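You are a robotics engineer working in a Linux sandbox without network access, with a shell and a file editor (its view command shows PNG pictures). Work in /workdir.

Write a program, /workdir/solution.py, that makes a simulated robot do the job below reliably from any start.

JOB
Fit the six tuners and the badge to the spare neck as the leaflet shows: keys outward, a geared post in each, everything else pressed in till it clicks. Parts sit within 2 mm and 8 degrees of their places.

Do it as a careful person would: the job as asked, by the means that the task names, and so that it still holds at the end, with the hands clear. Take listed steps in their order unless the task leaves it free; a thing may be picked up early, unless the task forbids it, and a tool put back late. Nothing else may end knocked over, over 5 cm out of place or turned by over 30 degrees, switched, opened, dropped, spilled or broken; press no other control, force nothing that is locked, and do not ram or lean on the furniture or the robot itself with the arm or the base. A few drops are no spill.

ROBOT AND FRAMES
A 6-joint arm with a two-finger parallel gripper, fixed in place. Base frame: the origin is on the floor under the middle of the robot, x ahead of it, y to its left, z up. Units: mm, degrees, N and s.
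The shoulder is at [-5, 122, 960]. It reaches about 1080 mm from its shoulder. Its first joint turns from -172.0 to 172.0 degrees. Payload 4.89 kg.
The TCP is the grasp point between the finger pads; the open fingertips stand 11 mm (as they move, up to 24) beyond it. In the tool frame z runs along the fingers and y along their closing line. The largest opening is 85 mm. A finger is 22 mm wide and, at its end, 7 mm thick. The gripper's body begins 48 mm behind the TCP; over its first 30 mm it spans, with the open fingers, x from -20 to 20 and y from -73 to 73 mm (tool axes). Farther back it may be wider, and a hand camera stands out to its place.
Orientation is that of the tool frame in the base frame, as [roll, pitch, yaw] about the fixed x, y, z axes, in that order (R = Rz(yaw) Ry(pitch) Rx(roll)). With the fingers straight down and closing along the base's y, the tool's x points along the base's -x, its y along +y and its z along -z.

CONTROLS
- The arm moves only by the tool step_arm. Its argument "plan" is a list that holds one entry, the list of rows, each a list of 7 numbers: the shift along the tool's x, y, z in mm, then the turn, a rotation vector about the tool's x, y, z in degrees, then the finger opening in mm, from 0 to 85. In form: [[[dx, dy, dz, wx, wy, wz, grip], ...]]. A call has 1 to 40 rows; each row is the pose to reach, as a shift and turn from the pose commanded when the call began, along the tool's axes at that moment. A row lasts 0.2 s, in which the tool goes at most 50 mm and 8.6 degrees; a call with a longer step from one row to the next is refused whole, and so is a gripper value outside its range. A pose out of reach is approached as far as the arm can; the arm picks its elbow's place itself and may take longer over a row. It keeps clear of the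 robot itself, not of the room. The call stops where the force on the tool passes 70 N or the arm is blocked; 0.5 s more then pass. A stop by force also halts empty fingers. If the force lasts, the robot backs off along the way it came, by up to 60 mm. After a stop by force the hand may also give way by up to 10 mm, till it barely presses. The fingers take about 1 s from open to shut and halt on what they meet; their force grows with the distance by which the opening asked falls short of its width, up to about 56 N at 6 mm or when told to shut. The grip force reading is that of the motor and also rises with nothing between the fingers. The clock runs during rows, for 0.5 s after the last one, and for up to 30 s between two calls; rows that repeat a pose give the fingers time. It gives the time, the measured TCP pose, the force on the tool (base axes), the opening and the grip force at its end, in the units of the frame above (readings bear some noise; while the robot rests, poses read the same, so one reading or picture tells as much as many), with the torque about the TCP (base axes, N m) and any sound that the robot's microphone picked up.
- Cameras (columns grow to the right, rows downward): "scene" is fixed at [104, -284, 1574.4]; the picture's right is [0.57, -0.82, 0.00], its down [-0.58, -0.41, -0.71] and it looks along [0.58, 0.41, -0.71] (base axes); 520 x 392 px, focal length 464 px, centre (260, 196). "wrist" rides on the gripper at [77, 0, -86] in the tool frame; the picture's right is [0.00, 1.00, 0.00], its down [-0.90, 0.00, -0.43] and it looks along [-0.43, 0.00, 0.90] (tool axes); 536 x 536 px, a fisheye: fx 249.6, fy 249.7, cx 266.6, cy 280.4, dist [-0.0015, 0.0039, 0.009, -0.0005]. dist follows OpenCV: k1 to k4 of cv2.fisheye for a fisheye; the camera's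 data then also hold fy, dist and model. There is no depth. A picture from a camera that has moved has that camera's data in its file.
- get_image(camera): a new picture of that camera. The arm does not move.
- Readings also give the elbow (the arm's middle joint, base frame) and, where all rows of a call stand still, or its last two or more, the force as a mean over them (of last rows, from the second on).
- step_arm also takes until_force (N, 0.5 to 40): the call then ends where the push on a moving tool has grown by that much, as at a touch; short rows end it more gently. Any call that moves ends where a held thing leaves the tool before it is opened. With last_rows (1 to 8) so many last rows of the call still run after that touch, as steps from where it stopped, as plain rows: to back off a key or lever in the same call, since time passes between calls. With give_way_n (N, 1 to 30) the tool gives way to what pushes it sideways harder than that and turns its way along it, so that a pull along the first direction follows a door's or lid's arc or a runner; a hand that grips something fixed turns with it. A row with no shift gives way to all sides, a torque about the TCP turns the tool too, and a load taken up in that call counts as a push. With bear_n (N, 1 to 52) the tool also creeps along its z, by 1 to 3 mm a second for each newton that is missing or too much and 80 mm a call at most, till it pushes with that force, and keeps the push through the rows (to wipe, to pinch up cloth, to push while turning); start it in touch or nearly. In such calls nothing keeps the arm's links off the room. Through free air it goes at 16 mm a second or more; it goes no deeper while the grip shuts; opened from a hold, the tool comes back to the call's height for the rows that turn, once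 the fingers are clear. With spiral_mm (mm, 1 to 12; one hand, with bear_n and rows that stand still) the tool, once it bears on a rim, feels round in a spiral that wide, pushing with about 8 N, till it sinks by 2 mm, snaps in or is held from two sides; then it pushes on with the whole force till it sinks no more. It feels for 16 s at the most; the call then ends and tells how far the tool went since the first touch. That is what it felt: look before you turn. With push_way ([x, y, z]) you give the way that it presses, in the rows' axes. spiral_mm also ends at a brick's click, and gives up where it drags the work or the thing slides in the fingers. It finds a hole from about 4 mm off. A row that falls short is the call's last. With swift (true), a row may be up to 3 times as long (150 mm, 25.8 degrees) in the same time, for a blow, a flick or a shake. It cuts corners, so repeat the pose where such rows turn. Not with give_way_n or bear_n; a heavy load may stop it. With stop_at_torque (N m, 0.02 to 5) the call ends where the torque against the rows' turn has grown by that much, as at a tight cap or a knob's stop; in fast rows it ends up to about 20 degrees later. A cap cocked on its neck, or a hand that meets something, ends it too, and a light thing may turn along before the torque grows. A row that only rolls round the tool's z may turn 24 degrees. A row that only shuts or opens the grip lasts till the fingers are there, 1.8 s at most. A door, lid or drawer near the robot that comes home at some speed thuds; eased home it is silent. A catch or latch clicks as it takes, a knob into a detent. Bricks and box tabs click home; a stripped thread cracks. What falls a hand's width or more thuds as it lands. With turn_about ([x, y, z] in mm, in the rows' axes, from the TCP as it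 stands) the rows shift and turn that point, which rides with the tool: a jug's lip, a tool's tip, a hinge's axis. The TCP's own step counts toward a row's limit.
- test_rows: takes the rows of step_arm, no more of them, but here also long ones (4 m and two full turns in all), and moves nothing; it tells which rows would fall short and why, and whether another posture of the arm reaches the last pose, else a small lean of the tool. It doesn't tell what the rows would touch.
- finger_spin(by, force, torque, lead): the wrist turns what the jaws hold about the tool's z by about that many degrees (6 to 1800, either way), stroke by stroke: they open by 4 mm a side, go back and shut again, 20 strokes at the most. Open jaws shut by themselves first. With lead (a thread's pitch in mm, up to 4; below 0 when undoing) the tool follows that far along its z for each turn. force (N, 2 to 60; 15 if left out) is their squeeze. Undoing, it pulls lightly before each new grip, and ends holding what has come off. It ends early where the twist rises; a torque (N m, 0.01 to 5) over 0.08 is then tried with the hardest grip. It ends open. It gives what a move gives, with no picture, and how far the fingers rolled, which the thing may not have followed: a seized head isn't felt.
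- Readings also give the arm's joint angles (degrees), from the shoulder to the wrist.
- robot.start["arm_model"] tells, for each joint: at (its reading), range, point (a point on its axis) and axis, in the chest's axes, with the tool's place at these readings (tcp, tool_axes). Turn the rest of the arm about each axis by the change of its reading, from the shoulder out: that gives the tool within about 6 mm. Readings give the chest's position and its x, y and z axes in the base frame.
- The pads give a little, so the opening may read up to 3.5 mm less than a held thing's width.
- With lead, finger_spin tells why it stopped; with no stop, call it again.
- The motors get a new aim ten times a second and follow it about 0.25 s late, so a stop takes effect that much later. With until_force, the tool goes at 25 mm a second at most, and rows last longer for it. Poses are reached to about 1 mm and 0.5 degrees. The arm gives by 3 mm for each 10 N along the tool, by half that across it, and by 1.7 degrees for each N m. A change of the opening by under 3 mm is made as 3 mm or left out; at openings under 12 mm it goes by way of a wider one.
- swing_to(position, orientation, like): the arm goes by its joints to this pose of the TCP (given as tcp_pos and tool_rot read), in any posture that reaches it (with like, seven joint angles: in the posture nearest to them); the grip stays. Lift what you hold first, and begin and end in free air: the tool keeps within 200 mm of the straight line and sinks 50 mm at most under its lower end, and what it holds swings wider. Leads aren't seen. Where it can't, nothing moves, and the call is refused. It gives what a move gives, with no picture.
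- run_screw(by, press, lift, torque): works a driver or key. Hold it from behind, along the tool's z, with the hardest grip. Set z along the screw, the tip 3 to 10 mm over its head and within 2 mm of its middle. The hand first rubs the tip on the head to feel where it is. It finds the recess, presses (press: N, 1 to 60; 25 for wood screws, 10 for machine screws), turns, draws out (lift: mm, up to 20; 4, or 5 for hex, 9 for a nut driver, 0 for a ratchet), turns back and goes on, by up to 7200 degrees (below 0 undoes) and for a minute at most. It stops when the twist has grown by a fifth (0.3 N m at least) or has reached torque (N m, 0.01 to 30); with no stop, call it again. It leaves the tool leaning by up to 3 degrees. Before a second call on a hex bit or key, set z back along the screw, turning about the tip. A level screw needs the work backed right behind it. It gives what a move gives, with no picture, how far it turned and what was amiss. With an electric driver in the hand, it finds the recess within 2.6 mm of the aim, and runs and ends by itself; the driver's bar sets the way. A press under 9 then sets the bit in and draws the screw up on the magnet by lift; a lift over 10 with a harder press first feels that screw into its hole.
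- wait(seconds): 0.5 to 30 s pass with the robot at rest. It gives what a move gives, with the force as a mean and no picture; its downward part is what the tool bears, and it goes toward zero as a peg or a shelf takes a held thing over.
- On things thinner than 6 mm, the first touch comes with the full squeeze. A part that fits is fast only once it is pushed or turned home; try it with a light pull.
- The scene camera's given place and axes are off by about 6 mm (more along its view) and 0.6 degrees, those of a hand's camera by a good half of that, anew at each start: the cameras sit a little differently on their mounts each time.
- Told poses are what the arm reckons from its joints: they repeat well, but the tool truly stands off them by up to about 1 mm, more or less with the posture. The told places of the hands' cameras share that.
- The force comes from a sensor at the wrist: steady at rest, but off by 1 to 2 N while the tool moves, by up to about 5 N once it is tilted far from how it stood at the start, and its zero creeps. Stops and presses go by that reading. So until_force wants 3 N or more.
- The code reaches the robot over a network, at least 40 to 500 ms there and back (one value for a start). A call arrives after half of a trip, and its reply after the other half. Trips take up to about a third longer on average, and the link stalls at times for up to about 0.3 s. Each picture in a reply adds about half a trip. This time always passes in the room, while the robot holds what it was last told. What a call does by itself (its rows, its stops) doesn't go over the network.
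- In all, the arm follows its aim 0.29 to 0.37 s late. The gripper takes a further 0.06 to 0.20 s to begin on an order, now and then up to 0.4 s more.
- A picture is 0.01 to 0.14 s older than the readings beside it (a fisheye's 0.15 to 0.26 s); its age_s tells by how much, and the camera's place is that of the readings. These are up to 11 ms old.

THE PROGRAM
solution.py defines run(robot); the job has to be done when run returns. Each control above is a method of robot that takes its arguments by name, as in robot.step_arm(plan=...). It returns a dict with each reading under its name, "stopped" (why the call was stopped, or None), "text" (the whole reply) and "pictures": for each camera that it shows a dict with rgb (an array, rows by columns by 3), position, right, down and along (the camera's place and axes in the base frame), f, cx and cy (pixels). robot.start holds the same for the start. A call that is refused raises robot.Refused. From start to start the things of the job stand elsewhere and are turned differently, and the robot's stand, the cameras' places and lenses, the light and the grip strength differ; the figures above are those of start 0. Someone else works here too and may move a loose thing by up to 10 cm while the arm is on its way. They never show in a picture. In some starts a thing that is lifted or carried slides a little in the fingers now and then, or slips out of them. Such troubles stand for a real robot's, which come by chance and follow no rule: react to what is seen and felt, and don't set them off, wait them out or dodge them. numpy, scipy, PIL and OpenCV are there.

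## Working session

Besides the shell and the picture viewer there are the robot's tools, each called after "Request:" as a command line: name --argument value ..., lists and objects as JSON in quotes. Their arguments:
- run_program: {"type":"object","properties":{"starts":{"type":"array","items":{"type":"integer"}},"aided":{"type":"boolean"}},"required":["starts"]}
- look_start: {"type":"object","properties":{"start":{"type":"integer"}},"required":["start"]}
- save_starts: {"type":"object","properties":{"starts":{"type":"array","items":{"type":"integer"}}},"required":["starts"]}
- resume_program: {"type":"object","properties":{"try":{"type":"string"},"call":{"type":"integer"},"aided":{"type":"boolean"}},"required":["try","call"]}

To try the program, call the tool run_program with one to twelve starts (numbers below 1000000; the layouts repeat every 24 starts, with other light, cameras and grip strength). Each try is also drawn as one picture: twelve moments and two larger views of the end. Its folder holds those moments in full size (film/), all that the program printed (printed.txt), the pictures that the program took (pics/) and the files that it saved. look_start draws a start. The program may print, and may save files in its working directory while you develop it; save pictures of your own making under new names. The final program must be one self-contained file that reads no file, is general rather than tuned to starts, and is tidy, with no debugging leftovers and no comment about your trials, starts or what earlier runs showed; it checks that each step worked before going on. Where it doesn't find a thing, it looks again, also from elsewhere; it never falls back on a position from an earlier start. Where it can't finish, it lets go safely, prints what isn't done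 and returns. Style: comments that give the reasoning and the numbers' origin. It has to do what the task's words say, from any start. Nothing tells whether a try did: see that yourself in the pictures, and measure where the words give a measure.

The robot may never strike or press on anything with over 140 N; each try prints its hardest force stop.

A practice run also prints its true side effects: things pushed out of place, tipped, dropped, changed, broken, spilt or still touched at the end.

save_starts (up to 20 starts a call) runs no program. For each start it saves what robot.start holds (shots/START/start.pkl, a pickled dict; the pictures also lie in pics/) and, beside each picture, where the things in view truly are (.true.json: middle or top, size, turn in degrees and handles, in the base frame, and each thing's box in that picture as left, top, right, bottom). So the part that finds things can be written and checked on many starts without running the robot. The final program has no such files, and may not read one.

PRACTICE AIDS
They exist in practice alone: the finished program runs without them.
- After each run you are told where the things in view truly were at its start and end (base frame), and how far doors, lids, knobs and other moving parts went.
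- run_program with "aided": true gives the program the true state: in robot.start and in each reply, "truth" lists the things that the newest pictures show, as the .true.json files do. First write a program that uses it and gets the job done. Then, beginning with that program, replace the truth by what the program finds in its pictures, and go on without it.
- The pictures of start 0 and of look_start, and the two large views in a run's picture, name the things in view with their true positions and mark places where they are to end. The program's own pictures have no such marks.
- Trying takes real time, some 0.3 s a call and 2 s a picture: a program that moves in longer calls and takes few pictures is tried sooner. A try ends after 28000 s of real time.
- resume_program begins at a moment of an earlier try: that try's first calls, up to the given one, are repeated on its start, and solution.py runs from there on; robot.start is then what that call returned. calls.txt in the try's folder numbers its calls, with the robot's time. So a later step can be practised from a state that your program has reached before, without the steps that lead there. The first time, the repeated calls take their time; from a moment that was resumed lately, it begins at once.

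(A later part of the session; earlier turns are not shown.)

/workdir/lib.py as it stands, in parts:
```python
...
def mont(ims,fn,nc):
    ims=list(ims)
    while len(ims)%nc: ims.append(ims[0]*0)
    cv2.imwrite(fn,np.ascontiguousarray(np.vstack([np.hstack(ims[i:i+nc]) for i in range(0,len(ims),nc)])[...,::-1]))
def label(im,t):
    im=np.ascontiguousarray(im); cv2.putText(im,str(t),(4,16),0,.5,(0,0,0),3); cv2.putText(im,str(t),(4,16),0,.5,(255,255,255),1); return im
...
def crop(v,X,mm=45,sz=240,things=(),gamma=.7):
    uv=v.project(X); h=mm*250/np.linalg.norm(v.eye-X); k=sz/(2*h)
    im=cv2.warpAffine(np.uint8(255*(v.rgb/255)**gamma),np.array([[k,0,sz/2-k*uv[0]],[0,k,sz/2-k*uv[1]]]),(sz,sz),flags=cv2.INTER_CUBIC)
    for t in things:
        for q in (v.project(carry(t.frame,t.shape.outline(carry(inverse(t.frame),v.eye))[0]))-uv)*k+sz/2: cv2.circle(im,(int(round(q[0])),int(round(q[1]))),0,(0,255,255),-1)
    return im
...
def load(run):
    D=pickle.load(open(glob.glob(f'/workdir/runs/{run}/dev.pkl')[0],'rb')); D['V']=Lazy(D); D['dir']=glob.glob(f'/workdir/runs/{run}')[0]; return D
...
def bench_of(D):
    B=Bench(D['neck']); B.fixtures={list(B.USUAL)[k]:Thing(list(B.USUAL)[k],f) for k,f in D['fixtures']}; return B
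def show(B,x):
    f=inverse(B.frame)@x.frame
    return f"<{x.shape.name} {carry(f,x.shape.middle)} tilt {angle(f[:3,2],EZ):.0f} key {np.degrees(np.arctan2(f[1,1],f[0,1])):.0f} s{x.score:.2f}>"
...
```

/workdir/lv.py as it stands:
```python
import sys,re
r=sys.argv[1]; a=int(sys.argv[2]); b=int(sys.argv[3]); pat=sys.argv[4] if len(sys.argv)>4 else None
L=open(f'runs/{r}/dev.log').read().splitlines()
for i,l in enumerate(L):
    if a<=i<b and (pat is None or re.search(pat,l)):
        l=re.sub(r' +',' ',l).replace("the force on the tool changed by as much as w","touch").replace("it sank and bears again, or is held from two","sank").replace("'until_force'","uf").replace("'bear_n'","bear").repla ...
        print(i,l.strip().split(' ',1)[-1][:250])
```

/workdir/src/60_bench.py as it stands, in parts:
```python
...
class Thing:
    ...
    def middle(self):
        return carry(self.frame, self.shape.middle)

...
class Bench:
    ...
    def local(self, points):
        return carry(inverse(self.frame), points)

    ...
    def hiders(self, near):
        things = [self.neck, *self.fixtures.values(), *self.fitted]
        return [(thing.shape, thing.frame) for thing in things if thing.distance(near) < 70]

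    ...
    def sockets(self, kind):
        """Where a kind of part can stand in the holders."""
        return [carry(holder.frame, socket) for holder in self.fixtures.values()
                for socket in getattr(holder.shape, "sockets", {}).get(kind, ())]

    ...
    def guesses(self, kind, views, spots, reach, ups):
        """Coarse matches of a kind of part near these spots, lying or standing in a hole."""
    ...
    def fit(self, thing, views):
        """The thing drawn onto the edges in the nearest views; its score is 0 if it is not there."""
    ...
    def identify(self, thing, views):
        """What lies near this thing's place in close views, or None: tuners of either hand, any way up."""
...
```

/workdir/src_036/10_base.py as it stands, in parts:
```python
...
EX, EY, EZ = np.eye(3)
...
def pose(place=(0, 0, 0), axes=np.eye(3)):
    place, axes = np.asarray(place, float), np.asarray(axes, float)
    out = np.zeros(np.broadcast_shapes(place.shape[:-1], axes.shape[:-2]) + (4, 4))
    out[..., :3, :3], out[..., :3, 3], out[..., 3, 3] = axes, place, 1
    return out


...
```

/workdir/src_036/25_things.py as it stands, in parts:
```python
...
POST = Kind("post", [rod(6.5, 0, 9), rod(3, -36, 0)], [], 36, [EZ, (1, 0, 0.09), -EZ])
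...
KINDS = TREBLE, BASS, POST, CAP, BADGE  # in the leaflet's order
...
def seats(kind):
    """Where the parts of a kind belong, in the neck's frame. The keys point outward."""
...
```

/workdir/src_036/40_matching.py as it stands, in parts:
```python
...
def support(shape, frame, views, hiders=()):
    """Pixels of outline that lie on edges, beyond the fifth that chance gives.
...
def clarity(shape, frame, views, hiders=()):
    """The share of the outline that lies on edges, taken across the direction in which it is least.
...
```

```bash
cd /workdir; cat src/70_planning.py
```

```text
# ---------------------------------------------------------------- planning

class Cloud:
    """Surface points in small bundles, so that most of them need not be tested one by one."""

    def __init__(self, *groups):
        """Each group is (points, margin); the margin covers the gaps between the points."""
        bundles = [(bundle, margin) for points, margin in groups for bundle in self.split(points)]
        self.points, self.margins = (np.array(column) for column in zip(*bundles))
        self.centres = (self.points.min(1) + self.points.max(1)) / 2
        self.radii = np.linalg.norm(self.points - self.centres[:, None], axis=2).max(1) + self.margins

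    def split(self, points, size=40):
        if len(points) <= size:
            return [np.resize(points, (size, 3))]
        order = np.argsort(points[:, np.ptp(points, axis=0).argmax()])
        return [bundle for half in np.array_split(points[order], 2) for bundle in self.split(half)]

    def clearance(self, frames, solids, enough):
        """For each frame, the least distance to the solids, capped at enough."""
        if len(frames) > 400:
            return np.concatenate([self.clearance(block, solids, enough) for block in blocks(frames, 400)])
        least = np.full(len(frames), float(enough))
        centres = carry(frames, self.centres)
        reach = (np.linalg.norm(self.centres, axis=1) + self.radii).max() + enough
        for solid in solids:
            near = np.flatnonzero((least > 2 * GRAZE) & (solid.distance(frames[:, :3, 3]) < reach))
            if len(near):
                rows, bundles = np.nonzero(solid.distance(centres[near]) - self.radii < least[near, None])
                gaps = solid.distance(carry(frames[near[rows]], self.points[bundles])).min(1) - self.margins[bundles]
                np.minimum.at(least, near[rows], gaps)
        return least


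@functools.cache
def hand_cloud(opening, slim=0):
    return Cloud(*zip((shape.surface for shape in hand(opening)), (0, 2 - slim / 2, 5 - slim)))


def stances_of(tilts):
    """Ways to hold the hand: tilted ahead or back by these angles, and to either side."""
    stances = np.array([tool_pose((0, 0, 0), 0, tilt) @ pose(axes=turn(EX * aside))
                        for tilt, aside in lattice(tilts, [-42, -21, 0, 21, 42])])
    return stances[angle(stances[:, :3, 2], -EZ) < STEEPEST]


STEEPEST = 63  # tilted further, the gripper's body would come down on the bench
STANCES = stances_of(np.arange(-42, STEEPEST, 4))  # to let a part go in


@functools.cache
def lowest_of_hand(opening, slim):
    """How high the hand's lowest point is over the TCP in each of STANCES."""
    cloud = hand_cloud(opening, slim)
    return (cloud.points @ STANCES[:, 2, :3].T - cloud.margins[:, None, None]).min((0, 1))


@functools.cache
def part_cloud(kind):
    return Cloud((kind.surface, 0))


def crowding(clearance):
    """The cost of a clearance. Under 1 mm, the arm's own error, the fingers may graze: a last resort."""
    return np.where(clearance < GRAZE, np.inf, 7 / np.maximum(clearance, 1) + 20 * np.maximum(1 - clearance, 0))


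APPROACH = 30  # the last stretch to and from a grip runs along the fingers
GRAZE = -1.5   # the arm gives this much under a push of 5 to 10 N
OPEN = 50      # with this much room round a part, any grip will do
SAFE = 78      # height over the bench for travel; the tallest thing, a fitted cap, stands 67 high


def gaping(width):
    """The opening with which to approach: 4.5 mm to spare on each side, three times the usual error."""
    return width + 9 if width else 0


def uprighting(rise):
    """The cost of a part whose axis rises by this sine. A grip rights it by 50 degrees; 90 more take another."""
    return np.maximum(np.degrees(np.arccos(np.clip(rise, -1, 1))) - 22, 0) / 3


@functools.cache
def fates(kind):
    """What it costs to let a part go on the bench with each of SIGHTS pointing up."""
    # It rolls the way that lowers its centre of mass fastest; the mean of its surface is near that.
    levers, ups = kind.surface.mean(0) - kind.hull, SIGHTS
    for _ in range(600):
        heights = ups @ levers.T
        touching = np.exp((heights - heights.max(1, keepdims=True)) / 0.1)
        rolling = (ups @ kind.ups.T).max(1, keepdims=True) < np.cos(np.radians(7))
        ups = unit(ups - 0.002 * rolling * touching @ levers / touching.sum(1, keepdims=True))
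    fall = (SIGHTS @ levers.T).max(1) - heights.max(1)
    # One that leans backward is so barely balanced that it counts as lying on its back.
    costs = uprighting(np.where(ups[:, 2] < -0.2, -1, ups[:, 2]))
    # The part may be 13 degrees off in the fingers.
    alike = SIGHTS @ SIGHTS.T > np.cos(np.radians(13))
    return alike @ costs / alike.sum(1) + fall / 2


def raised(frames, heights, grips):
    """For each grip, the tool poses that hold the part at these heights over the frames, and what the fall costs."""
    targets = np.concatenate([shifted(frames, height * EZ) for height in heights])
    costs = np.repeat(0.5 * (np.array(heights) - heights[0]), len(frames))
    return targets @ grips[:, None], np.tile(costs, (len(grips), 1))


@dataclasses.dataclass
class Pinch:
    """Tool poses in a part's frame that grip it across one width, and what each costs in itself."""
    width: int
    tools: np.ndarray
    costs: np.ndarray
    on_wall: bool = False


def square_pinch(width, frames, low, high, others, skew=0):
    """The fingers close along the y of any of the frames, on a piece that spans from low to high in their z.

    They spare the other pieces, and may lean, so that a part that lies askew goes in upright.
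    They meet the piece on two lines, skew mm to either side.
    """
    width = round(width)
    tip = fingertip(width)
    # Each end of the piece is approached from its own half of the directions.
    end, lean, aside, depth = lattice([0, 1], np.arange(-90, 91, 10), [-7.5, -4, 0, 4, 7.5], [1, 2.5, 4, 5.5, 7]).T
    anchors = EZ * np.where(end, high - 4, low + 4)[:, None]
    tools = pose(anchors, turn(EY * (180 * end + lean)[:, None])) @ pose(np.c_[-aside, 0 * aside, depth - tip])
    lines = carry(inverse(tools), lattice([-skew, skew], [0], np.arange(low + 0.125, high, 0.25)))
    padded = (abs(lines[..., 0]) < 10.5) & (lines[..., 2] < tip - 0.5)
    # The more of the lines the pads cover, the less the part can swivel.
    length = np.minimum(0.25 * padded.reshape(len(tools), 2, -1).sum(2).min(1), 15)
    firm = length >= 4
    tools = (frames[:, None] @ tools[firm]).reshape(-1, 4, 4)
    costs = np.tile(22 / length[firm] + (aside[firm] / 8) ** 2, len(frames))
    room = np.minimum(*(hand_cloud(opening).clearance(tools, others, 4) for opening in (width, gaping(width))))
    return Pinch(width, tools[room > 1], (costs + 0.6 * (crowding(room) - crowding(4)))[room > 1])


@functools.cache
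def round_pinch(kind, piece, spin):
    on_wall = piece is kind.wall
    others = kind.solids[2:] if on_wall else [solid for solid in kind.solids if solid is not piece]
    frames = flat_pose(0, 0, 0, spin) @ SPINS[:None if kind.keyed else 1]
    return dataclasses.replace(square_pinch(2 * piece.radius, frames, piece.low, piece.high, others), on_wall=on_wall)


def level_pinch(thing, piece):
    """A pinch on a round piece, with its steps round the part so placed that one has both fingertips equally low."""
    x, y, z = thing.frame[2, :3]
    return round_pinch(thing.shape, piece, 3 * round(np.degrees(np.arctan2(y, x)) / 3) % 15 if abs(z) < 0.99 else 0)


@functools.cache
def key_pinch(kind):
    """A pinch on the faces of a tuner's key. Its shank is thinner, and so not in the way."""
    cup, spigot, barrel, _, key, *tab = kind.solids
    half, widest = KEY[1]
    faces = pose((key.corners[:, 0].mean(), widest, (key.low + key.high) / 2), np.array([EY, EZ, EX]).T)
    return square_pinch(key.high - key.low, faces @ SPINS[::12], 2 - half, half - 2, [cup, spigot, barrel, *tab], 3)


@functools.lru_cache(maxsize=4)
def rough_pinches(thing):
    """Pinches on whatever two spots of a part face each other as it lies, in steps of 4 mm in width."""
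    kind, found = thing.shape, []
    stances = stances_of(np.arange(-36, 61, 12))
    frames = inverse(thing.frame) @ (pose(thing.middle) @ SPINS[:, None] @ stances).reshape(-1, 4, 4)
    points = carry(inverse(frames), kind.surface).astype(np.float32)
    x, y, z = np.moveaxis(points, 2, 0)
    for aside, depth in lattice(np.arange(-28, 29, 7), np.arange(-6, 15, 4)).tolist():
        # The same spots must be met first if the pads are 1.5 mm off.
        within = np.minimum(11 - abs(x - aside), depth - z)
        reach = np.where(within > -1.5, [y, -y], -np.inf)
        met = (reach > reach.max(2, keepdims=True) - 0.8) & (within > 1.5)
        good = met.any(2).all(0)
        one, other = (met[:, good, :, None] * points[good]).sum(2) / met[:, good].sum(2)[..., None]
        width, slant = (one - other)[:, 1], angle(one - other, EY)
        places = np.c_[np.full(len(one), aside), (one + other)[:, 1] / 2, depth - fingertip(width)]
        # A part twists out of a shallow or slanting bite, and one held off its middle may swivel.
        bite = np.minimum((met * within).max(2).min(0)[good], 8)
        costs = 4 + 24 / bite + slant / 3 + np.linalg.norm(one + other, axis=1) / 12
        holds = (slant < 15) & (width > 8)
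        found.append(((frames[good] @ pose(places))[holds], costs[holds], 4 * np.rint(width[holds] / 4)))
    tools, costs, widths = map(np.concatenate, zip(*found))
    return [Pinch(round(width), tools[widths == width], costs[widths == width]) for width in np.unique(widths)]


@dataclasses.dataclass
class Plan:
    cost: float = np.inf
    pick: np.ndarray = None    # the tool's pose as it grips
    target: np.ndarray = None  # the part's frame as it is let go
    width: int = 0             # between the pads; 0 if the shut fingers drag the part
    on_wall: bool = False      # whether they hold it by its round wall


class Planner:
    def __init__(self, arm, bench):
        self.arm, self.bench = arm, bench
        self.hub = bench.frame @ tool_pose((-130, 30, 220))  # well clear of everything
        self.failed = []  # tool poses of grips that did not work
        self.slim = 0     # how much is taken off the generous outlines of the gripper's body and the arm

    def room(self, tools, opening, solids, enough):
        """The hand's and the arm's clearance at each pose; below 0 where it is out of reach."""
        _, fine, links = self.arm.linkage.solve(tools)
        least = np.full(len(tools), 2 * GRAZE)
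        if fine.any():
            # The wrist's and the forearm's housings are under 55 mm in radius.
            arm = np.min([solid.distance(links[fine]).min(1) for solid in solids], 0) - 55 + self.slim
            cloud = hand_cloud(round(opening), self.slim)
            least[fine] = np.minimum(arm, cloud.clearance(tools[fine], solids, enough))
        return least

    def height(self, frames, shape):
        """How far the shape's lowest point is over the bench."""
        return (frames[..., 2, :3] @ shape.hull.T).min(-1) + frames[..., 2, 3] - self.bench.frame[2, 3]

    def aloft(self, tools, load=None):
        """The tool poses raised until the fingers, open or shut, and their load are at a safe height."""
        lowest = np.minimum(self.height(tools, hand(85)[0]), self.height(tools, hand(13)[0]))
        if load:
            lowest = np.minimum(lowest, self.height(tools @ load.frame, load.shape))
        return shifted(tools, EZ * np.maximum(SAFE - lowest, 0)[..., None])

    def turning(self, tools):
        """How many degrees the last joint must turn to get there, and whether it is in reach."""
        joints, fine, _ = self.arm.linkage.solve(tools)
        return abs(joints[..., 5] - self.arm.linkage.solve(self.arm.tool)[0][5]), fine

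    def effort(self, tools, width, easy_tilt):
        """What a pose costs before its neighbours are minded: its tilt, and the turn to get there."""
        tilts = angle(tools[..., :3, 2], -EZ)
        costs = np.full(tilts.shape, np.inf)
        live = tilts < STEEPEST
        live[live] = self.height(tools[live], hand(gaping(width))[0]) > 0.9
        turns, fine = self.turning(tools[live])
        fine &= self.turning(self.aloft(tools[live]))[1]
        costs[live] = np.where(fine, (tilts[live] / easy_tilt) ** 2 + turns / 150, np.inf)
        return costs

    def crowded(self, tools, costs, width, solids):
        """These costs, with that of the room round the fingers: open, shut, and on their ways in and out."""
        live = np.isfinite(costs)
        tools, least = tools[live], np.full(live.sum(), 7.0)
        back = tools @ pose(-APPROACH * EZ)
        trials = [(poses, gaping(width)) for poses in (tools, back, self.aloft(back))]
        for poses, opening in trials + [(tools, width), (shifted(tools, 25 * EZ), width)] * bool(width):
            fits = least > GRAZE
            if fits.any():
                least[fits] = np.minimum(least[fits], self.room(poses[fits], opening, solids, 7))
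        costs = costs.copy()
        costs[live] += crowding(least)
        return costs

    def setbacks(self, tools):
        """The cost of being within 15 mm and about 25 degrees of grips that did not work."""
        return sum(10 * (np.linalg.norm((tools - failed)[..., :3, :] / (0.4, 0.4, 0.4, 15), axis=-2).max(-1) < 1)
                   for failed in self.failed)

    def grasp(self, thing, pinch, placings, easy_tilt, best):
        """The best way to grip the thing and let it go again, if it beats the best so far.

        For each grip, placings gives the tool poses in which the part may be let go, and their costs.
        """
        solids, spins = self.bench.solids(but=[thing]), thing.shape.spins
        picks = thing.frame @ spins @ pinch.tools[:, None]
        pick_costs = self.effort(picks, pinch.width, 35) + self.setbacks(picks) + pinch.costs[:, None]

        def placed(grips):
            places, costs = placings(pinch.tools[grips])
            return places, costs + self.effort(places, pinch.width, easy_tilt)

        # Clearances are slow to work out, so the grips are tried in order of their lower bounds.
        bounds = pick_costs.min(1) + 2 * crowding(7)
        for grips in blocks(np.flatnonzero(bounds < best.cost), 100):
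            bounds[grips] += placed(grips)[1].min(1)
        for grips in blocks(np.argsort(bounds), 120 // len(spins)):
            if bounds[grips[0]] >= best.cost:
                break
            here = self.crowded(picks[grips], pick_costs[grips], pinch.width, solids)
            places, so_far = placed(grips)
            so_far += here.min(1)[:, None]
            worth = (so_far + crowding(7) < best.cost) & (so_far <= np.sort(so_far)[:, :32].max(1, keepdims=True))
            totals = self.crowded(places, np.where(worth, so_far, np.inf), pinch.width, solids)
            k, j = np.unravel_index(totals.argmin(), totals.shape)
            if totals[k, j] < best.cost:
                pick = picks[grips[k], here[k].argmin()]
                best = Plan(totals[k, j], pick, places[k, j] @ inverse(pick) @ thing.frame, pinch.width, pinch.on_wall)
        return best

    def fitting(self, thing, seat):
        """The best way to take the thing straight to its seat."""
        kind = thing.shape
        # The fingers are wider than the cup, so they let a post go with its gear over the rim, more so if they lean.
        # The badge is thin; they may meet the head once its stem is well in.
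        heights = {POST: (10.5, 17), BADGE: (2.5,)}.get(kind, (0,))
        placings = functools.partial(raised, seat @ kind.spins, heights)
        return self.grasp(thing, level_pinch(thing, kind.wall), placings, 15, Plan())

    def setting_aside(self, thing, limit=np.inf):
        """The best way to lay the thing in the open, more upright if it needs that, for under this cost."""
        bench, kind, best = self.bench, thing.shape, Plan(limit)
        holes = [hole for hole in bench.sockets(POST) if all(one.distance(hole + 4 * EZ) > 12 for one in bench.loose)]
        if kind is POST and holes:
            frames = (pose(np.array(holes))[:, None] @ SPINS[::2]).reshape(-1, 4, 4)
            best = self.grasp(thing, level_pinch(thing, kind.wall), functools.partial(raised, frames, [6]), 35, best)
        # A part that has room already gains little from being moved, unless it ends more upright.
        roomy = self.openness(thing.middle[None], bench.solids(but=[thing]), OPEN)[0] >= OPEN
        outcomes = fates(kind) + 20 * (roomy & (fates(kind) > uprighting(thing.frame[2, 2]) - 3))
        spots = self.free_spots([thing])
        pinches = [level_pinch(thing, piece) for piece in kind.solids[:2]] + ([key_pinch(kind)] if kind.keyed else [])
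        for pinch in pinches + rough_pinches(thing):
            placings = functools.partial(self.releases, kind, outcomes, spots, pinch.width)
            best = self.grasp(thing, pinch, placings, 35, best)
        return Plan() if best.pick is None else best

    def releases(self, kind, outcomes, spots, width, grips):
        """For each grip, the tool poses at these spots from which the part settles best, and their costs."""
        ups = np.einsum("gij,tj->gti", grips[:, :3, :3], STANCES[:, 2, :3])
        # The TCP's height as the part touches the bench, and as the hand comes within 2 mm of it.
        resting = (ups * grips[:, None, :3, 3]).sum(2) - (ups @ kind.hull.T).min(2)
        heights = np.maximum(resting, 2 - lowest_of_hand(gaping(width), self.slim))
        costs = outcomes[nearest_sight(ups)] + (heights - resting) / 2 + abs(STANCES[:, 2, 1]) * 4
        chosen = np.argsort(costs + (angle(STANCES[:, :3, 2], -EZ) / 35) ** 2)[:, :6:5]
        heights, costs = (np.take_along_axis(values, chosen, 1) for values in (heights, costs))
        stands = (pose(spots[:, :3])[:, None] @ SPINS[::2]).reshape(-1, 4, 4)
        tools = stands @ shifted(STANCES[chosen], heights[..., None] * EZ)[:, :, None]
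        # The next grip comes from the part's upper side; the hand has most room and reach if that faces the robot.
        tops = (tools @ inverse(grips)[:, None, None])[..., :3, :3] @ kind.ups[0]
        away = (tops * unit((stands[:, :3, 3] - self.arm.linkage.base) * (1, 1, 0))).sum(-1)
        # A part that is held by one end needs that much more room for itself.
        reach = np.linalg.norm(grips[:, None, :3, 3] - kind.hull, axis=2).max(1)[:, None, None]
        room, extra = np.repeat(spots[:, 3:], len(SPINS[::2]), 0).T
        costs = costs[..., None] + 6 * np.maximum(away + 0.7, 0) + extra + np.maximum(reach - room, 0)
        return tools.reshape(-1, 2 * len(stands), 4, 4), costs.reshape(-1, 2 * len(stands))

    def laying_down(self, load, width):
        """The frame in which to let go of a part that is in the hand already."""
        kind, grips = load.shape, inverse(load.frame)[None]
        (tools,), (costs,) = self.releases(kind, fates(kind), self.free_spots([]), width, grips)
        costs += self.effort(tools, width, 35)
        return tools[np.lexsort([costs, self.crowded(tools, costs, width, self.bench.solids())])[0]] @ load.frame

    def dragging(self, thing):
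        """Where the shut fingertips can bear on the thing, and where they then draw it to get it into the open."""
        solids = self.bench.solids(but=[thing])
        points = carry(thing.frame, thing.shape.surface)
        # Points that face up, off the edges; the highest in each 6 mm square.
        tops = points[thing.distance(points - 2.5 * EZ) < -1.5]
        tops = tops[np.argsort(-tops[:, 2])]
        tops = tops[np.unique(np.rint(tops[:, :2] / 6), axis=0, return_index=True)[1]]
        # A tilted fingertip bears with its rear edge.
        stances = np.array([tool_pose((0, 0, 0), yaw, tilt) @ pose((-11 * np.sign(tilt), 0, -fingertip(0)))
                            for yaw, tilt in lattice(np.arange(0, 360, 15), np.arange(-36, 49, 12))])
        tools = np.concatenate([shifted(stances, top) for top in tops])
        costs = self.effort(tools, 0, 35) + self.setbacks(tools) + np.repeat(
            (points[:, 2].max() - tops[:, 2]) / 4 + np.linalg.norm(tops - thing.middle, axis=1) / 10, len(stances))
        costs = self.crowded(tools, costs, 0, solids)
        order = np.argsort(costs)[:min(np.isfinite(costs).sum(), 60)]
        tools, costs = tools[order], costs[order]
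        shifts = np.concatenate([SPINS[:, :3, 0] * far for far in (20, 35, 55)])
        shifts = shifts[self.passable(thing, shifts + 2 * EZ, 2 * EZ, solids)]
        # It is the round wall that has to come into the open.
        gains = self.openness(thing.frame[:3, 3] + shifts, solids, OPEN) - np.linalg.norm(shifts, axis=1) / 6
        # Dragging is less sure than a grip, and it topples a post that stands on its gear.
        costs += 45 + uprighting(thing.frame[2, 2]) + 35 * (thing.shape is POST and abs(thing.frame[2, 2]) > 0.9)
        best = Plan()
        for k in np.argsort(-gains)[:12 * bool(len(tools))]:
            room = np.min([self.room(shifted(tools, share * shifts[k]), 0, solids, 7) for share in (0.3, 0.6, 1)], 0)
            totals = costs + crowding(room) + (OPEN - gains[k]) / 4
            if totals.min() < best.cost:
                best = Plan(totals.min(), tools[totals.argmin()], shifted(thing.frame, shifts[k]))
        return best

    def tamping(self, point):
        """The best upright pose in which the shut fingertips touch this point, or None."""
        tools = tool_pose(point + EZ * fingertip(0)) @ SPINS
        above = shifted(tools, 4 * EZ)
        costs = self.crowded(above, self.effort(above, 0, 15), 0, self.bench.solids())
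        return tools[costs.argmin()] if costs.min() < np.inf else None

    def passable(self, thing, ends, starts, solids):
        """Whether the thing can move straight between these offsets without getting tighter than it lies."""
        steps = starts + (ends - starts) * np.linspace(0, 1, 13)[:, None, None]
        frames = pose(thing.frame[:3, 3] + steps.reshape(-1, 3), thing.frame[:3, :3])
        room = part_cloud(thing.shape).clearance(frames, solids[1:], 1.5).reshape(steps.shape[:2])
        return room.min(0) > np.maximum(room[0], -2) - 0.5

    def way_out(self, thing, tool, width):
        """Two offsets to pass before the part is lifted: a little up, then sideways.

        That frees it from under an overhang, and leaves the bench's edge, over which a part would be lost if it fell.
        """
        solids = self.bench.solids(but=[thing])
        shifts = np.vstack([np.zeros(3)] + [SPINS[::2, :3, 0] * far for far in (8, 16, 26, 40, 65, 100)])
        # Just off the ground, or over the tray or the rack; in any case out of its socket.
        rises = np.maximum([3, 25, 45], (thing.shape.lead + 5) * self.bench.in_socket(thing))
        rises = np.repeat(rises, len(shifts))[:, None] * EZ
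        ends = rises + np.tile(shifts, (3, 1))
        stops = 0 * ends + 1.5 * EZ, rises, ends, ends * (1, 1, 0) + 70 * EZ
        blocked = sum(~self.passable(thing, end, start, solids) for start, end in zip(stops, stops[1:]))
        offsets = np.stack([(rises + ends) / 2, ends, ends + 15 * EZ, ends + 35 * EZ])
        room = self.room(pose(tool[:3, 3] + offsets.reshape(-1, 3), tool[:3, :3]), width, solids, 4)
        inland = self.bench.local(thing.middle + np.stack([rises, ends]))[..., 0] - EDGE
        peril = np.maximum(120 - inland, 0) / 15
        costs = (20 * blocked + np.minimum(crowding(room.reshape(4, -1).min(0)), 60) + peril[1]
                 + rises[:, 2] / SAFE * peril[0] + np.linalg.norm(ends, axis=1) / 40)
        return rises[costs.argmin()], ends[costs.argmin()]

    def openness(self, points, solids, enough):
        """How much room there is over these places. The bench's edge counts at 0.7 of its distance."""
        points = points * (1, 1, 0) + (self.bench.frame[2, 3] + np.array([10, 35, 60]))[:, None, None] * EZ
        room = np.min([solid.distance(points).min(0) for solid in solids[1:]], 0)
        return np.minimum(np.minimum(room, enough), 0.7 * (self.bench.local(points[0])[:, 0] - EDGE))

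    def free_spots(self, but):
        """Three open places to lay a part down, as rows of x, y, z, room and cost. A hand that leans wants 85 mm."""
        spots = carry(self.bench.frame, lattice(np.arange(-215, -70, 10), np.arange(-130, 520, 10), [0]))
        room = self.openness(spots, self.bench.solids(but), 85)
        costs, chosen = (np.maximum(np.linalg.norm(spots - self.arm.linkage.base, axis=1) - 850, 0) / 3 - room) / 6, []
        costs -= costs.min()
        for _ in range(3):
            chosen.append(np.c_[spots, room, costs][costs.argmin()])
            costs[np.linalg.norm(spots - chosen[-1][:3], axis=1) < 100] = np.inf
        return np.array(chosen)

    def route(self, goal, load=None):
        """Waypoints to the goal that keep the arm, the hand and its load clear, or None."""
        start, opening = self.arm.aim, np.clip(self.arm.width, 0, 85)
        # A floor over the parts also clears those that have not been seen.
        solids = self.bench.solids() + [box((-300, 425), (-700, 690), (0, 52)).placed(self.bench.frame)]
        hub = self.hub[:3, 3]

        def room(tools):
            least = self.room(tools, opening, solids, 10)
            if load:
                least = np.minimum(least, part_cloud(load.shape).clearance(tools @ load.frame, solids, 10))
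            return least

        def detours(tool):
            return [[]] + [[shifted(tool, share * (hub - tool[:3, 3]) + 20 * EZ)] for share in (0.12, 0.4, 1)]

        needed = max(room(np.array([start, goal])).min(), 0) - 1.5
        ways = sorted(itertools.product(enumerate(detours(start)), ([], [self.hub]), enumerate(detours(goal))),
                      key=lambda way: way[0][0] + way[2][0] + 5 * len(way[1]))
        for (_, first), middle, (_, last) in ways:
            stops = [start, *first, *middle, *last, goal]
            legs = [self.arm.linkage.path(a, b, 12) for a, b in zip(stops, stops[1:])]
            least = room(np.concatenate([[start], *legs]))
            # A hand that turns out to be too near something may leave by any way that takes it no nearer.
            if (least > np.minimum(needed, np.maximum.accumulate(least) - 1.5)).all() and least[-1] > needed:
                return stops[1:]
        return None

    def outlook(self, point, distance, bearing, avoid):
        """A safe tool pose that shows the point clear of the fingers, or None.

        It is as nearly upright as may be, faces about this bearing, and keeps 55 mm from the eyes to avoid.
        """
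        axes = np.array([tool_pose((0, 0, 0), yaw_of(self.bench.frame) + bearing + yaw, tilt)[:3, :3]
                         for yaw, tilt in lattice(np.arange(0, 360, 15), [0, -15, 12, 24, 36, 46])])
        offsets = lattice([5, 40], [0, 45, -45], [distance, distance + 35])
        tools = self.aloft(pose(point - np.einsum("aij,oj->aoi", axes, offsets), axes[:, None]).reshape(-1, 4, 4))
        costs = np.linalg.norm(turn_of(axes[0].T @ axes), axis=1)[:, None] + np.abs(offsets - offsets[0]).sum(1) / 3
        eyes = (tools @ self.arm.mount)[:, :3, 3]
        good = self.turning(tools)[1]
        for eye in avoid:
            good &= np.linalg.norm(eyes - eye, axis=1) > 55
        order = np.argsort(np.where(good, costs.ravel(), np.inf))[:good.sum()]
        solids, hiders = self.bench.solids(), self.bench.hiders(point)
        for batch in blocks(order, 30):
            for k in batch[self.room(tools[batch], 85, solids, 12) > 10]:
                if not hidden(point, eyes[k], hiders):
                    return tools[k]
        return None
```

```bash
cd /workdir; python lv.py 036_start220 0 400 'clear_head|inspect|take|let_go|found|Setback|!|lastlook|fit_one' | cut -c1-230 | head -110
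```

```text
2 found <tr [-135.5 321.8 22.6] tilt 2 key -5 s0.52> <tr [-144.8 172.1 22.1] tilt 2 key -4 s0.47> <tr [-151.2 72.4 21.8] tilt 3 key -3 s0.46>
3 found <ba [-96.7 435.5 12.1] tilt 45 key 79 s0.52> <ba [-172.5 274.3 22.3] tilt 3 key 177 s0.49> <ba [-74. 59.4 11.8] tilt 48 key 88 s0.44>
4 found <po [-207.8 -63.6 22.6] tilt 1 key 90 s0.57> <po [86.2 -55.2 22.5] tilt 1 key 90 s0.51> <po [-256.6 -205.8 23.] tilt 1 key 90 s0.45> <po [62.1 -8.2 22.1] tilt 0 key 90 s0.42> <po [-50.4 -45.2 21.7] tilt 0 key 90 s0.42> <po
5 found <ca [-199.7 -214.8 22.] tilt 0 key 90 s0.60> <ca [-156.9 -218.2 22.4] tilt 0 key 90 s0.59> <ca [-71. -225. 22.] tilt 0 key 90 s0.58> <ca [-28.2 -228.3 22.3] tilt 0 key 90 s0.58> <ca [-113.9 -221.7 22.2] tilt 0 key 90 s0.54
6 found <ba [-96.7 -61.4 6.1] tilt 0 key 90 s0.70>
7 >clear_head
8 <inspect <post [61.9 -8.2 22.7] tilt 1 key 90 s0.45>
9 take <plan 5.4 w13 tilt 1> -> <post [-195.4 -162.6 32.7] tilt 0 key 15 s0.00>
10 lastlook pic37 s0.32 moved [-0.2 -0. -0.] [-0. 0. 0.]
12 <let_go <post [-194.8 -162.7 33.] tilt 0 key 15 s0.45>
13 <inspect <post [-49.6 -45.2 23.2] tilt 2 key 90 s0.55>
14 take <plan 7.2 w13 tilt 2> -> <post [-152.6 -165.8 32.7] tilt 0 key 180 s0.00>
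15 lastlook pic42 s0.60 moved [-0.4 -0. -0.] [0. 0. 0.8]
17 <let_go <post [-151.9 -165.6 32.7] tilt 0 key 180 s0.55>
18 >fit_one treble
19 <inspect <treble [-135.6 321.9 22.4] tilt 3 key -4 s0.52>
20 take <plan 6.2 w18 tilt 3> -> <treble [38.9 -47.5 51.5] tilt 0 key 0 s0.00>
21 lastlook pic47 s0.52 moved [-0.3 0.2 -0.] [0. 0. -0.1]
24 <let_go <treble [39.2 -47.5 49.7] tilt 0 key 0 s0.52>
28 >fit_one treble
29 <inspect <treble [-145.1 172. 22.4] tilt 2 key -3 s0.48>
30 take <plan 6.1 w18 tilt 2> -> <treble [38.9 -3.4 51.5] tilt 0 key 0 s0.00>
31 lastlook pic53 s0.36 moved [-0.1 0.1 -0.] [0. -0. 0.7]
34 <let_go <treble [38.9 -3.8 50.] tilt 0 key -0 s0.48>
35 >fit_one treble
36 <inspect <treble [-151.2 72.7 22.6] tilt 3 key -3 s0.49>
37 take <plan 6.2 w18 tilt 3> -> <treble [38.9 40.7 51.5] tilt 0 key 0 s0.00>
38 lastlook pic58 s0.40 moved [-0.2 -0.1 -0.] [0. 0. 0.4]
42 <let_go <treble [38.9 39.9 50.3] tilt 0 key -0 s0.49>
43 >fit_one bass
44 <inspect <bass [-73.7 59.7 12.7] tilt 47 key 87 s0.49>
45 take <plan 9.3 w18 tilt 37> -> <bass [-38.9 -47.4 51.5] tilt 0 key 180 s0.00>
46 lastlook pic63 s0.49 moved [-0.3 -0.2 -0.] [0. -0. 0.3]
53 <let_go <bass [-38.6 -47.4 50.2] tilt 2 key 178 s0.49>
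56 !bring ('the bass is not in its seat')
60 found <ba [-38.2 -52.6 53.3] tilt 8 key -165 s0.53> <ba [-96.7 435.5 12.1] tilt 45 key 79 s0.52> <ba [-172.5 274.3 22.3] tilt 3 key 177 s0.49> {'thorough': True}
61 <inspect <bass [-38. -52.4 53.] tilt 11 key -165 s0.58>
62 take <plan 6.3 w18 tilt 11> -> <bass [-38.9 -47.4 51.5] tilt 0 key 180 s0.00>
63 lastlook pic83 s0.49 moved [0.1 -0.4 -0.] [0. 0. -1.3]
67 <let_go <bass [-38.6 -47.5 51.1] tilt 0 key 180 s0.58>
71 >fit_one bass
72 <inspect <bass [-96.9 435.8 12.1] tilt 45 key 79 s0.48>
73 take <plan 8.4 w18 tilt 45> -> <bass [-38.9 -3.3 51.5] tilt 0 key 180 s0.00>
74 lastlook pic89 s0.47 moved [-1.7 -0.2 -0.] [0. -0. -0.2]
78 <let_go <bass [-38.8 -3.7 49.7] tilt 1 key 180 s0.48>
79 >fit_one bass
80 <inspect <bass [-172.6 274.3 22.3] tilt 3 key 176 s0.46>
81 take <plan 6.1 w18 tilt 3> -> <bass [-38.9 40.8 51.5] tilt 0 key 180 s0.00>
82 lastlook pic94 s0.42 moved [0.3 0.2 -0.] [0. -0. -0.4]
87 <let_go <bass [-38.7 40.6 50.2] tilt 1 key 180 s0.46>
91 >fit_one post
92 <inspect <post [86.2 -55.2 22.9] tilt 1 key 90 s0.42>
93 take <plan 7.1 w13 tilt 1> -> <post [22. -44. 51.7] tilt 0 key 180 s0.00>
94 lastlook pic100 s0.40 moved [-0.1 0.2 -0.] [0. 0. 0.2]
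98 <let_go <post [21.4 -44.2 47.3] tilt 1 key -180 s0.42>
100 >fit_one post
101 <inspect <post [61. 101.2 22.8] tilt 1 key 90 s0.41>
102 take <plan 6.5 w13 tilt 1> -> <post [22.1 0. 51.7] tilt 0 key 90 s0.00>
103 lastlook pic106 s0.42 moved [-0.1 -0.3 -0.] [-0. -0. -0.]
105 <let_go <post [22.7 0. 51.1] tilt 0 key 90 s0.41>
107 >fit_one post
108 <inspect <post [-207.9 -63.8 22.4] tilt 1 key 90 s0.65>
109 take <plan 6.5 w13 tilt 1> -> <post [22.1 44.1 51.7] tilt 0 key 105 s0.00>
110 lastlook pic112 s0.42 moved [0.5 0.2 -0.] [0. 0. -0.]
112 <let_go <post [22.4 43.7 51.6] tilt 0 key 105 s0.65>
114 >fit_one post
115 !inspect ('there is no post where one was expected')
118 found <po [-256.6 -205.8 23.] tilt 1 key 90 s0.45> <po [-194.8 -162.7 33.] tilt 0 key 15 s0.45> <po [-136.6 -59.9 15.2] tilt 83 key 5 s0.24> <po [-152. -165.9 27.] tilt 0 key 90 s0.43> {'thorough': True}
119 <inspect <post [-256.8 -205.3 22.7] tilt 1 key 90 s0.45>
120 take <plan 6.5 w13 tilt 1> -> <post [-22. -44.1 51.7] tilt 0 key 120 s0.00>
121 lastlook pic126 s0.27 moved [0.1 -0.2 -0.] [-0. -0. -0.1]
123 <let_go <post [-21.3 -44.4 52.5] tilt 0 key 120 s0.45>
125 >fit_one post
126 <inspect <post [-195. -164.4 32.9] tilt 0 key 15 s0.24>
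127 take <plan 6.5 w13 tilt 0> -> <post [-22. -0. 51.7] tilt 0 key 30 s0.00>
128 lastlook pic132 s0.17 moved [0.5 -0.8 -0.] [0. 0. 0.]
129 !bring ('the post is not in the fingers as it should be')
130 <let_go <post [-194.7 -165.2 32.9] tilt 0 key 15 s0.24>
133 found <po [-173.9 -59.9 17.] tilt 80 key -179 s0.26> <po [-136.6 -59.9 15.2] tilt 83 key 5 s0.24> <po [-130.2 -235.5 15.4] tilt 79 key 58 s0.24> <po [-171.6 -231.4 17.6] tilt 84 key 64 s0.21> {'thorough': True}
134 <inspect <post [-171.8 -60. 28.4] tilt 65 key -6 s0.28>
135 take <plan 10.5 w13 tilt 56> -> <post [-22. -0.1 51.7] tilt 0 key -0 s0.00>
136 lastlook pic141 s0.17 moved [0.8 0.5 0.] [0. -0. 0.3]
137 !bring ('the post is not in the fingers as it should be')
138 <let_go <post [-171. -59.6 28.4] tilt 65 key -6 s0.28>
141 found <po [-136.6 -59.9 15.2] tilt 83 key 5 s0.24> <po [-130.2 -235.5 15.4] tilt 79 key 58 s0.24> <po [-157.1 -78.2 15.5] tilt 79 key 84 s0.22> <po [-163.1 -34.7 14.4] tilt 84 key 89 s0.22> {'thorough': True}
142 <inspect <post [-171.7 -59.8 29.5] tilt 64 key -7 s0.36>
143 take <plan 10.6 w13 tilt 55> -> <post [-22. -0. 51.7] tilt 0 key 30 s0.00>
144 lastlook pic152 s0.09 moved [-1.5 0.6 -0.] [0. 0. -2.9]
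145 !bring ('the post is no longer where it was')
146 !inspect ('there is no post where one was expected')
147 !inspect ('there is no post where one was expected')
150 <inspect <post [-171.8 -61.3 16.9] tilt 38 key -19 s0.23>
151 take <plan 8.0 w13 tilt 38> -> <post [-22. -0. 51.7] tilt 0 key 30 s0.00>
152 lastlook pic168 s0.11 moved [0.2 -1.5 0.] [0. -0. 1.8]
153 !bring ('the post is not in the fingers as it should be')
154 <let_go <post [-171.5 -62.9 16.8] tilt 38 key -17 s0.23>
157 found <po [-157.2 -77.7 17.] tilt 79 key 83 s0.24> <po [-156.5 -59.2 37.3] tilt 177 key 90 s0.22> <po [-152.1 -166.4 27.2] tilt 0 key 90 s0.46> <po [-195.1 -163.6 27.1] tilt 0 key 90 s0.42> {'thorough': True}
158 <inspect <post [-169.8 -60.6 26.3] tilt 61 key -15 s0.24>
159 take <plan 10.4 w13 tilt 61> -> <post [-22. -0.1 51.7] tilt 0 key -15 s0.00>
160 lastlook pic179 s0.08 moved [0.3 0.4 -0.] [-0. 0. -0.7]
161 !bring ('the post is not in the fingers as it should be')
162 <let_go <post [-169.7 -60.2 26.5] tilt 61 key -16 s0.24>
165 found <po [-156.2 -58.8 37.5] tilt 177 key 90 s0.30> <po [-152. -166.3 27.2] tilt 0 key 90 s0.47> <po [-195. -163.5 27.5] tilt 0 key 90 s0.44> <po [-156. -78.1 15.7] tilt 82 key 84 s0.27> {'thorough': True}
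166 <inspect <post [-174.3 -61.2 14.5] tilt 75 key -3 s0.26>
167 take <plan 18.4 w13 tilt 56> -> <post [-22. -0. 58.2] tilt 0 key 30 s0.00>
168 lastlook pic190 s0.30 moved [1.5 0.8 -0.] [-0. -0. 0.7]
169 !bring ('the post is not in the fingers as it should be')
170 <let_go <post [-172.9 -60.4 14.5] tilt 75 key -3 s0.26>
173 found <po [-191.1 50.8 24.] tilt 80 key 83 s0.25> <po [-152. -166.3 27.2] tilt 0 key 90 s0.47> <po [-195. -163.5 27.5] tilt 0 key 90 s0.44> <po [-156. -78.1 15.7] tilt 82 key 84 s0.27> {'thorough': True}
174 !inspect ('there is no post where one was expected')
```

```bash
cd /workdir; export OMP_NUM_THREADS=1 OPENBLAS_NUM_THREADS=1; python lv.py 036_start220 112 134 | cut -c1-200; cat > t_t.py <<'E'
from lib import *
D=load('036_start220'); F=D['neck']; V=D['V']; B=bench_of(D)
B.fitted=[Thing(q,F@s) for q in KINDS[:2] for s in seats(q)]
for (x,y,z),idx in (((-151.9,-165.6,32.7),(114,115,116)),((-194.8,-162.7,33.),(129,130,131))):
    t=Thing(POST,F@pose(np.array([x,y,z])-POST.middle),.5); B.loose=[t]; W=[V[i] for i in idx]
    print('eyes',[B.local(v.eye) for v in W])
    print([(B.local(x['centre']),x['tilt']) for x in D['pics'][idx[-1]][3] if 'post' in x['name']])
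    print('sockets',[B.local(s) for s in B.sockets(POST)][:3])
    spot=np.array([[*t.middle[:2],F[2,3]]])
    G=[max(B.guesses(POST,W,spot,24,[up]),key=lambda o:o.score,default=t) for up in POST.all_ups]
    for g in G:
        f=B.fit(g,W); print(show(B,g),'->',show(B,f),round(support(POST,f.frame,W,B.hiders(t.middle))))
    f=B.fit(t,W); print('known',show(B,f),round(support(POST,f.frame,W,B.hiders(t.middle))))
    r=B.identify(t,W); print(r and show(B,r))
    mont([label(crop(v,t.middle+15*EZ,40,300,[]),i) for v,i in zip(W,idx)],f'v/a{idx[0]}.png',3)
E
python t_t.py
```

```text
112 <let_go <post [22.4 43.7 51.6] tilt 0 key 105 s0.65>
113 seated [114] True
114 >fit_one post
115 !inspect ('there is no post where one was expected')
116 >search_for <post [-151.9 -165.6 32.7] tilt 0 key 180 s0.55>
117 <fixtures_stand True
118 found <po [-256.6 -205.8 23.] tilt 1 key 90 s0.45> <po [-194.8 -162.7 33.] tilt 0 key 15 s0.45> <po [-136.6 -59.9 15.2] tilt 83 key 5 s0.24> <po [-152. -165.9 27.] tilt 0 key 90 s0.43> {'thorough'
119 <inspect <post [-256.8 -205.3 22.7] tilt 1 key 90 s0.45>
120 take <plan 6.5 w13 tilt 1> -> <post [-22. -44.1 51.7] tilt 0 key 120 s0.00>
121 lastlook pic126 s0.27 moved [0.1 -0.2 -0.] [-0. -0. -0.1]
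122 regard pic127 moved [0.1 0. 0.1] [0. 0. 0.] lean 0 truth-est [-0. 1. 0.3] tilt 1 vs 0
123 <let_go <post [-21.3 -44.4 52.5] tilt 0 key 120 s0.45>
124 seated [128] True
125 >fit_one post
126 <inspect <post [-195. -164.4 32.9] tilt 0 key 15 s0.24>
127 take <plan 6.5 w13 tilt 0> -> <post [-22. -0. 51.7] tilt 0 key 30 s0.00>
128 lastlook pic132 s0.17 moved [0.5 -0.8 -0.] [0. 0. 0.]
129 !bring ('the post is not in the fingers as it should be')
130 <let_go <post [-194.7 -165.2 32.9] tilt 0 key 15 s0.24>
131 >search_for <post [-194.7 -165.2 32.9] tilt 0 key 15 s0.24>
132 <fixtures_stand True
133 found <po [-173.9 -59.9 17.] tilt 80 key -179 s0.26> <po [-136.6 -59.9 15.2] tilt 83 key 5 s0.24> <po [-130.2 -235.5 15.4] tilt 79 key 58 s0.24> <po [-171.6 -231.4 17.6] tilt 84 key 64 s0.21> {'th
eyes [array([ 60.9, -25.6, 207.8]), array([-125.1,  -97.3,  215.1]), array([-225.2, -163.9,  214.8])]
[(array([-257.3, -205.5,   22.1]), 0), (array([22. , 44.2, 41.1]), 0), (array([-152.2, -165.7,   26.1]), 0), (array([-195.2, -163.6,   26.1]), 0), (array([ 21.9, -43.8,  41.1]), 0)]
sockets [array([-195.4, -162.5,   40.2]), array([-152.6, -165.8,   40.2]), array([-109.7, -169.2,   40.2])]
<post [-194.1 -163.8   26.7] tilt 0 key 90 s0.32> -> <post [-195.  -164.    26.6] tilt 0 key 90 s0.37> 54
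<post [-194.1 -163.8   26.7] tilt 0 key 90 s0.32> -> <post [-195.  -164.    26.6] tilt 0 key 90 s0.37> 54
<post [-194.1 -163.8   26.7] tilt 0 key 90 s0.32> -> <post [-195.  -164.    26.6] tilt 0 key 90 s0.37> 54
<post [-141.5 -165.6   22. ] tilt 22 key 97 s0.35> -> <post [-140.4 -164.6   21.9] tilt 26 key 98 s0.00> 20
<post [-194.1 -163.8   26.7] tilt 0 key 90 s0.32> -> <post [-195.  -164.    26.6] tilt 0 key 90 s0.37> 54
<post [-194.1 -163.8   26.7] tilt 0 key 90 s0.32> -> <post [-195.  -164.    26.6] tilt 0 key 90 s0.37> 54
<post [-194.1 -163.8   26.7] tilt 0 key 90 s0.32> -> <post [-195.  -164.    26.6] tilt 0 key 90 s0.37> 54
<post [-194.1 -163.8   26.7] tilt 0 key 90 s0.32> -> <post [-195.  -164.    26.6] tilt 0 key 90 s0.37> 54
<post [-158.4 -166.9   63.3] tilt 158 key -90 s0.33> -> <post [-156.8 -166.3   62.2] tilt 158 key -90 s0.22> 29
known <post [-150.6 -165.3   32.7] tilt 0 key 90 s0.32> 24
<post [-156.8 -166.3   62.2] tilt 158 key -90 s0.22>
eyes [array([-168.2,  -94.6,  214.2]), array([-268. , -161.2,  214.4]), array([-170.6, -231.2,  215.5])]
[(array([-22.1, -43.8,  41.1]), 0), (array([22. , 44.2, 41.1]), 0), (array([-152.2, -165.7,   26.1]), 0), (array([22. ,  0.2, 41.1]), 0), (array([-195.2, -163.6,   26.1]), 0), (array([ 21.9, -43.8,  41.1]), 0)]
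sockets [array([-195.4, -162.5,   40.2]), array([-152.6, -165.8,   40.2]), array([-109.7, -169.2,   40.2])]
<post [-152.5 -165.8   26.7] tilt 0 key 90 s0.30> -> <post [-151.9 -165.9   27. ] tilt 0 key 90 s0.42> 77
<post [-152.5 -165.8   26.7] tilt 0 key 90 s0.30> -> <post [-151.9 -165.9   27. ] tilt 0 key 90 s0.42> 77
<post [-152.5 -165.8   26.7] tilt 0 key 90 s0.30> -> <post [-151.9 -165.9   27. ] tilt 0 key 90 s0.42> 77
<post [-152.5 -165.8   26.7] tilt 0 key 90 s0.30> -> <post [-151.9 -165.9   27. ] tilt 0 key 90 s0.42> 77
<post [-152.5 -165.8   26.7] tilt 0 key 90 s0.30> -> <post [-151.9 -165.9   27. ] tilt 0 key 90 s0.42> 77
<post [-152.5 -165.8   26.7] tilt 0 key 90 s0.30> -> <post [-151.9 -165.9   27. ] tilt 0 key 90 s0.42> 77
<post [-152.5 -165.8   26.7] tilt 0 key 90 s0.30> -> <post [-151.9 -165.9   27. ] tilt 0 key 90 s0.42> 77
<post [-152.5 -165.8   26.7] tilt 0 key 90 s0.30> -> <post [-151.9 -165.9   27. ] tilt 0 key 90 s0.42> 77
<post [-152.5 -165.8   26.7] tilt 0 key 90 s0.30> -> <post [-151.9 -165.9   27. ] tilt 0 key 90 s0.42> 77
known <post [-195.1 -164.4   32.8] tilt 0 key 90 s0.24> 23
<post [-195.1 -164.4   32.8] tilt 0 key 90 s0.24>
```

```bash
cd /workdir; export OMP_NUM_THREADS=1 OPENBLAS_NUM_THREADS=1; cat > t_u.py <<'E'
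from lib import *
D=load('036_start220'); F=D['neck']; V=D['V']; B=bench_of(D); ims=[]
for idx,k,a,b in D['last']:
    t=Thing(KINDS[k],a)
    if k==2 and np.linalg.norm(B.local(t.middle)[:2]-(-165,-60))<25:
        W=[V[i] for i in range(idx-3,idx)]
        print(idx,show(B,t),clarity(POST,a,W),support(POST,a,W),[round(clarity(POST,a,[w]),2) for w in W])
        ims+=[label(crop(v,t.middle,40,260,[t]),idx) for v in W]
mont(ims[:15],'v/a.png',6)
E
python t_u.py
```

```text
141 <post [-171.8  -60.    28.4] tilt 65 key -6 s0.00> 0.2829128320897786 95.79104827025526 [np.float64(0.12), np.float64(0.21), np.float64(0.43)]
152 <post [-171.7  -59.8   29.5] tilt 64 key -7 s0.00> 0.3630919392783112 128.07848111644745 [np.float64(0.14), np.float64(0.23), np.float64(0.51)]
168 <post [-171.8  -61.3   16.9] tilt 38 key -19 s0.00> 0.2204011147102259 40.287849991210145 [np.float64(0.25), np.float64(0.07), np.float64(0.31)]
179 <post [-169.8  -60.6   26.3] tilt 61 key -15 s0.00> 0.3402230676055455 104.91165426431036 [np.float64(0.27), np.float64(0.18), np.float64(0.31)]
190 <post [-174.3  -61.2   14.5] tilt 75 key -3 s0.00> 0.26455504831512744 89.9368357985429 [np.float64(0.38), np.float64(0.28), np.float64(0.06)]
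```

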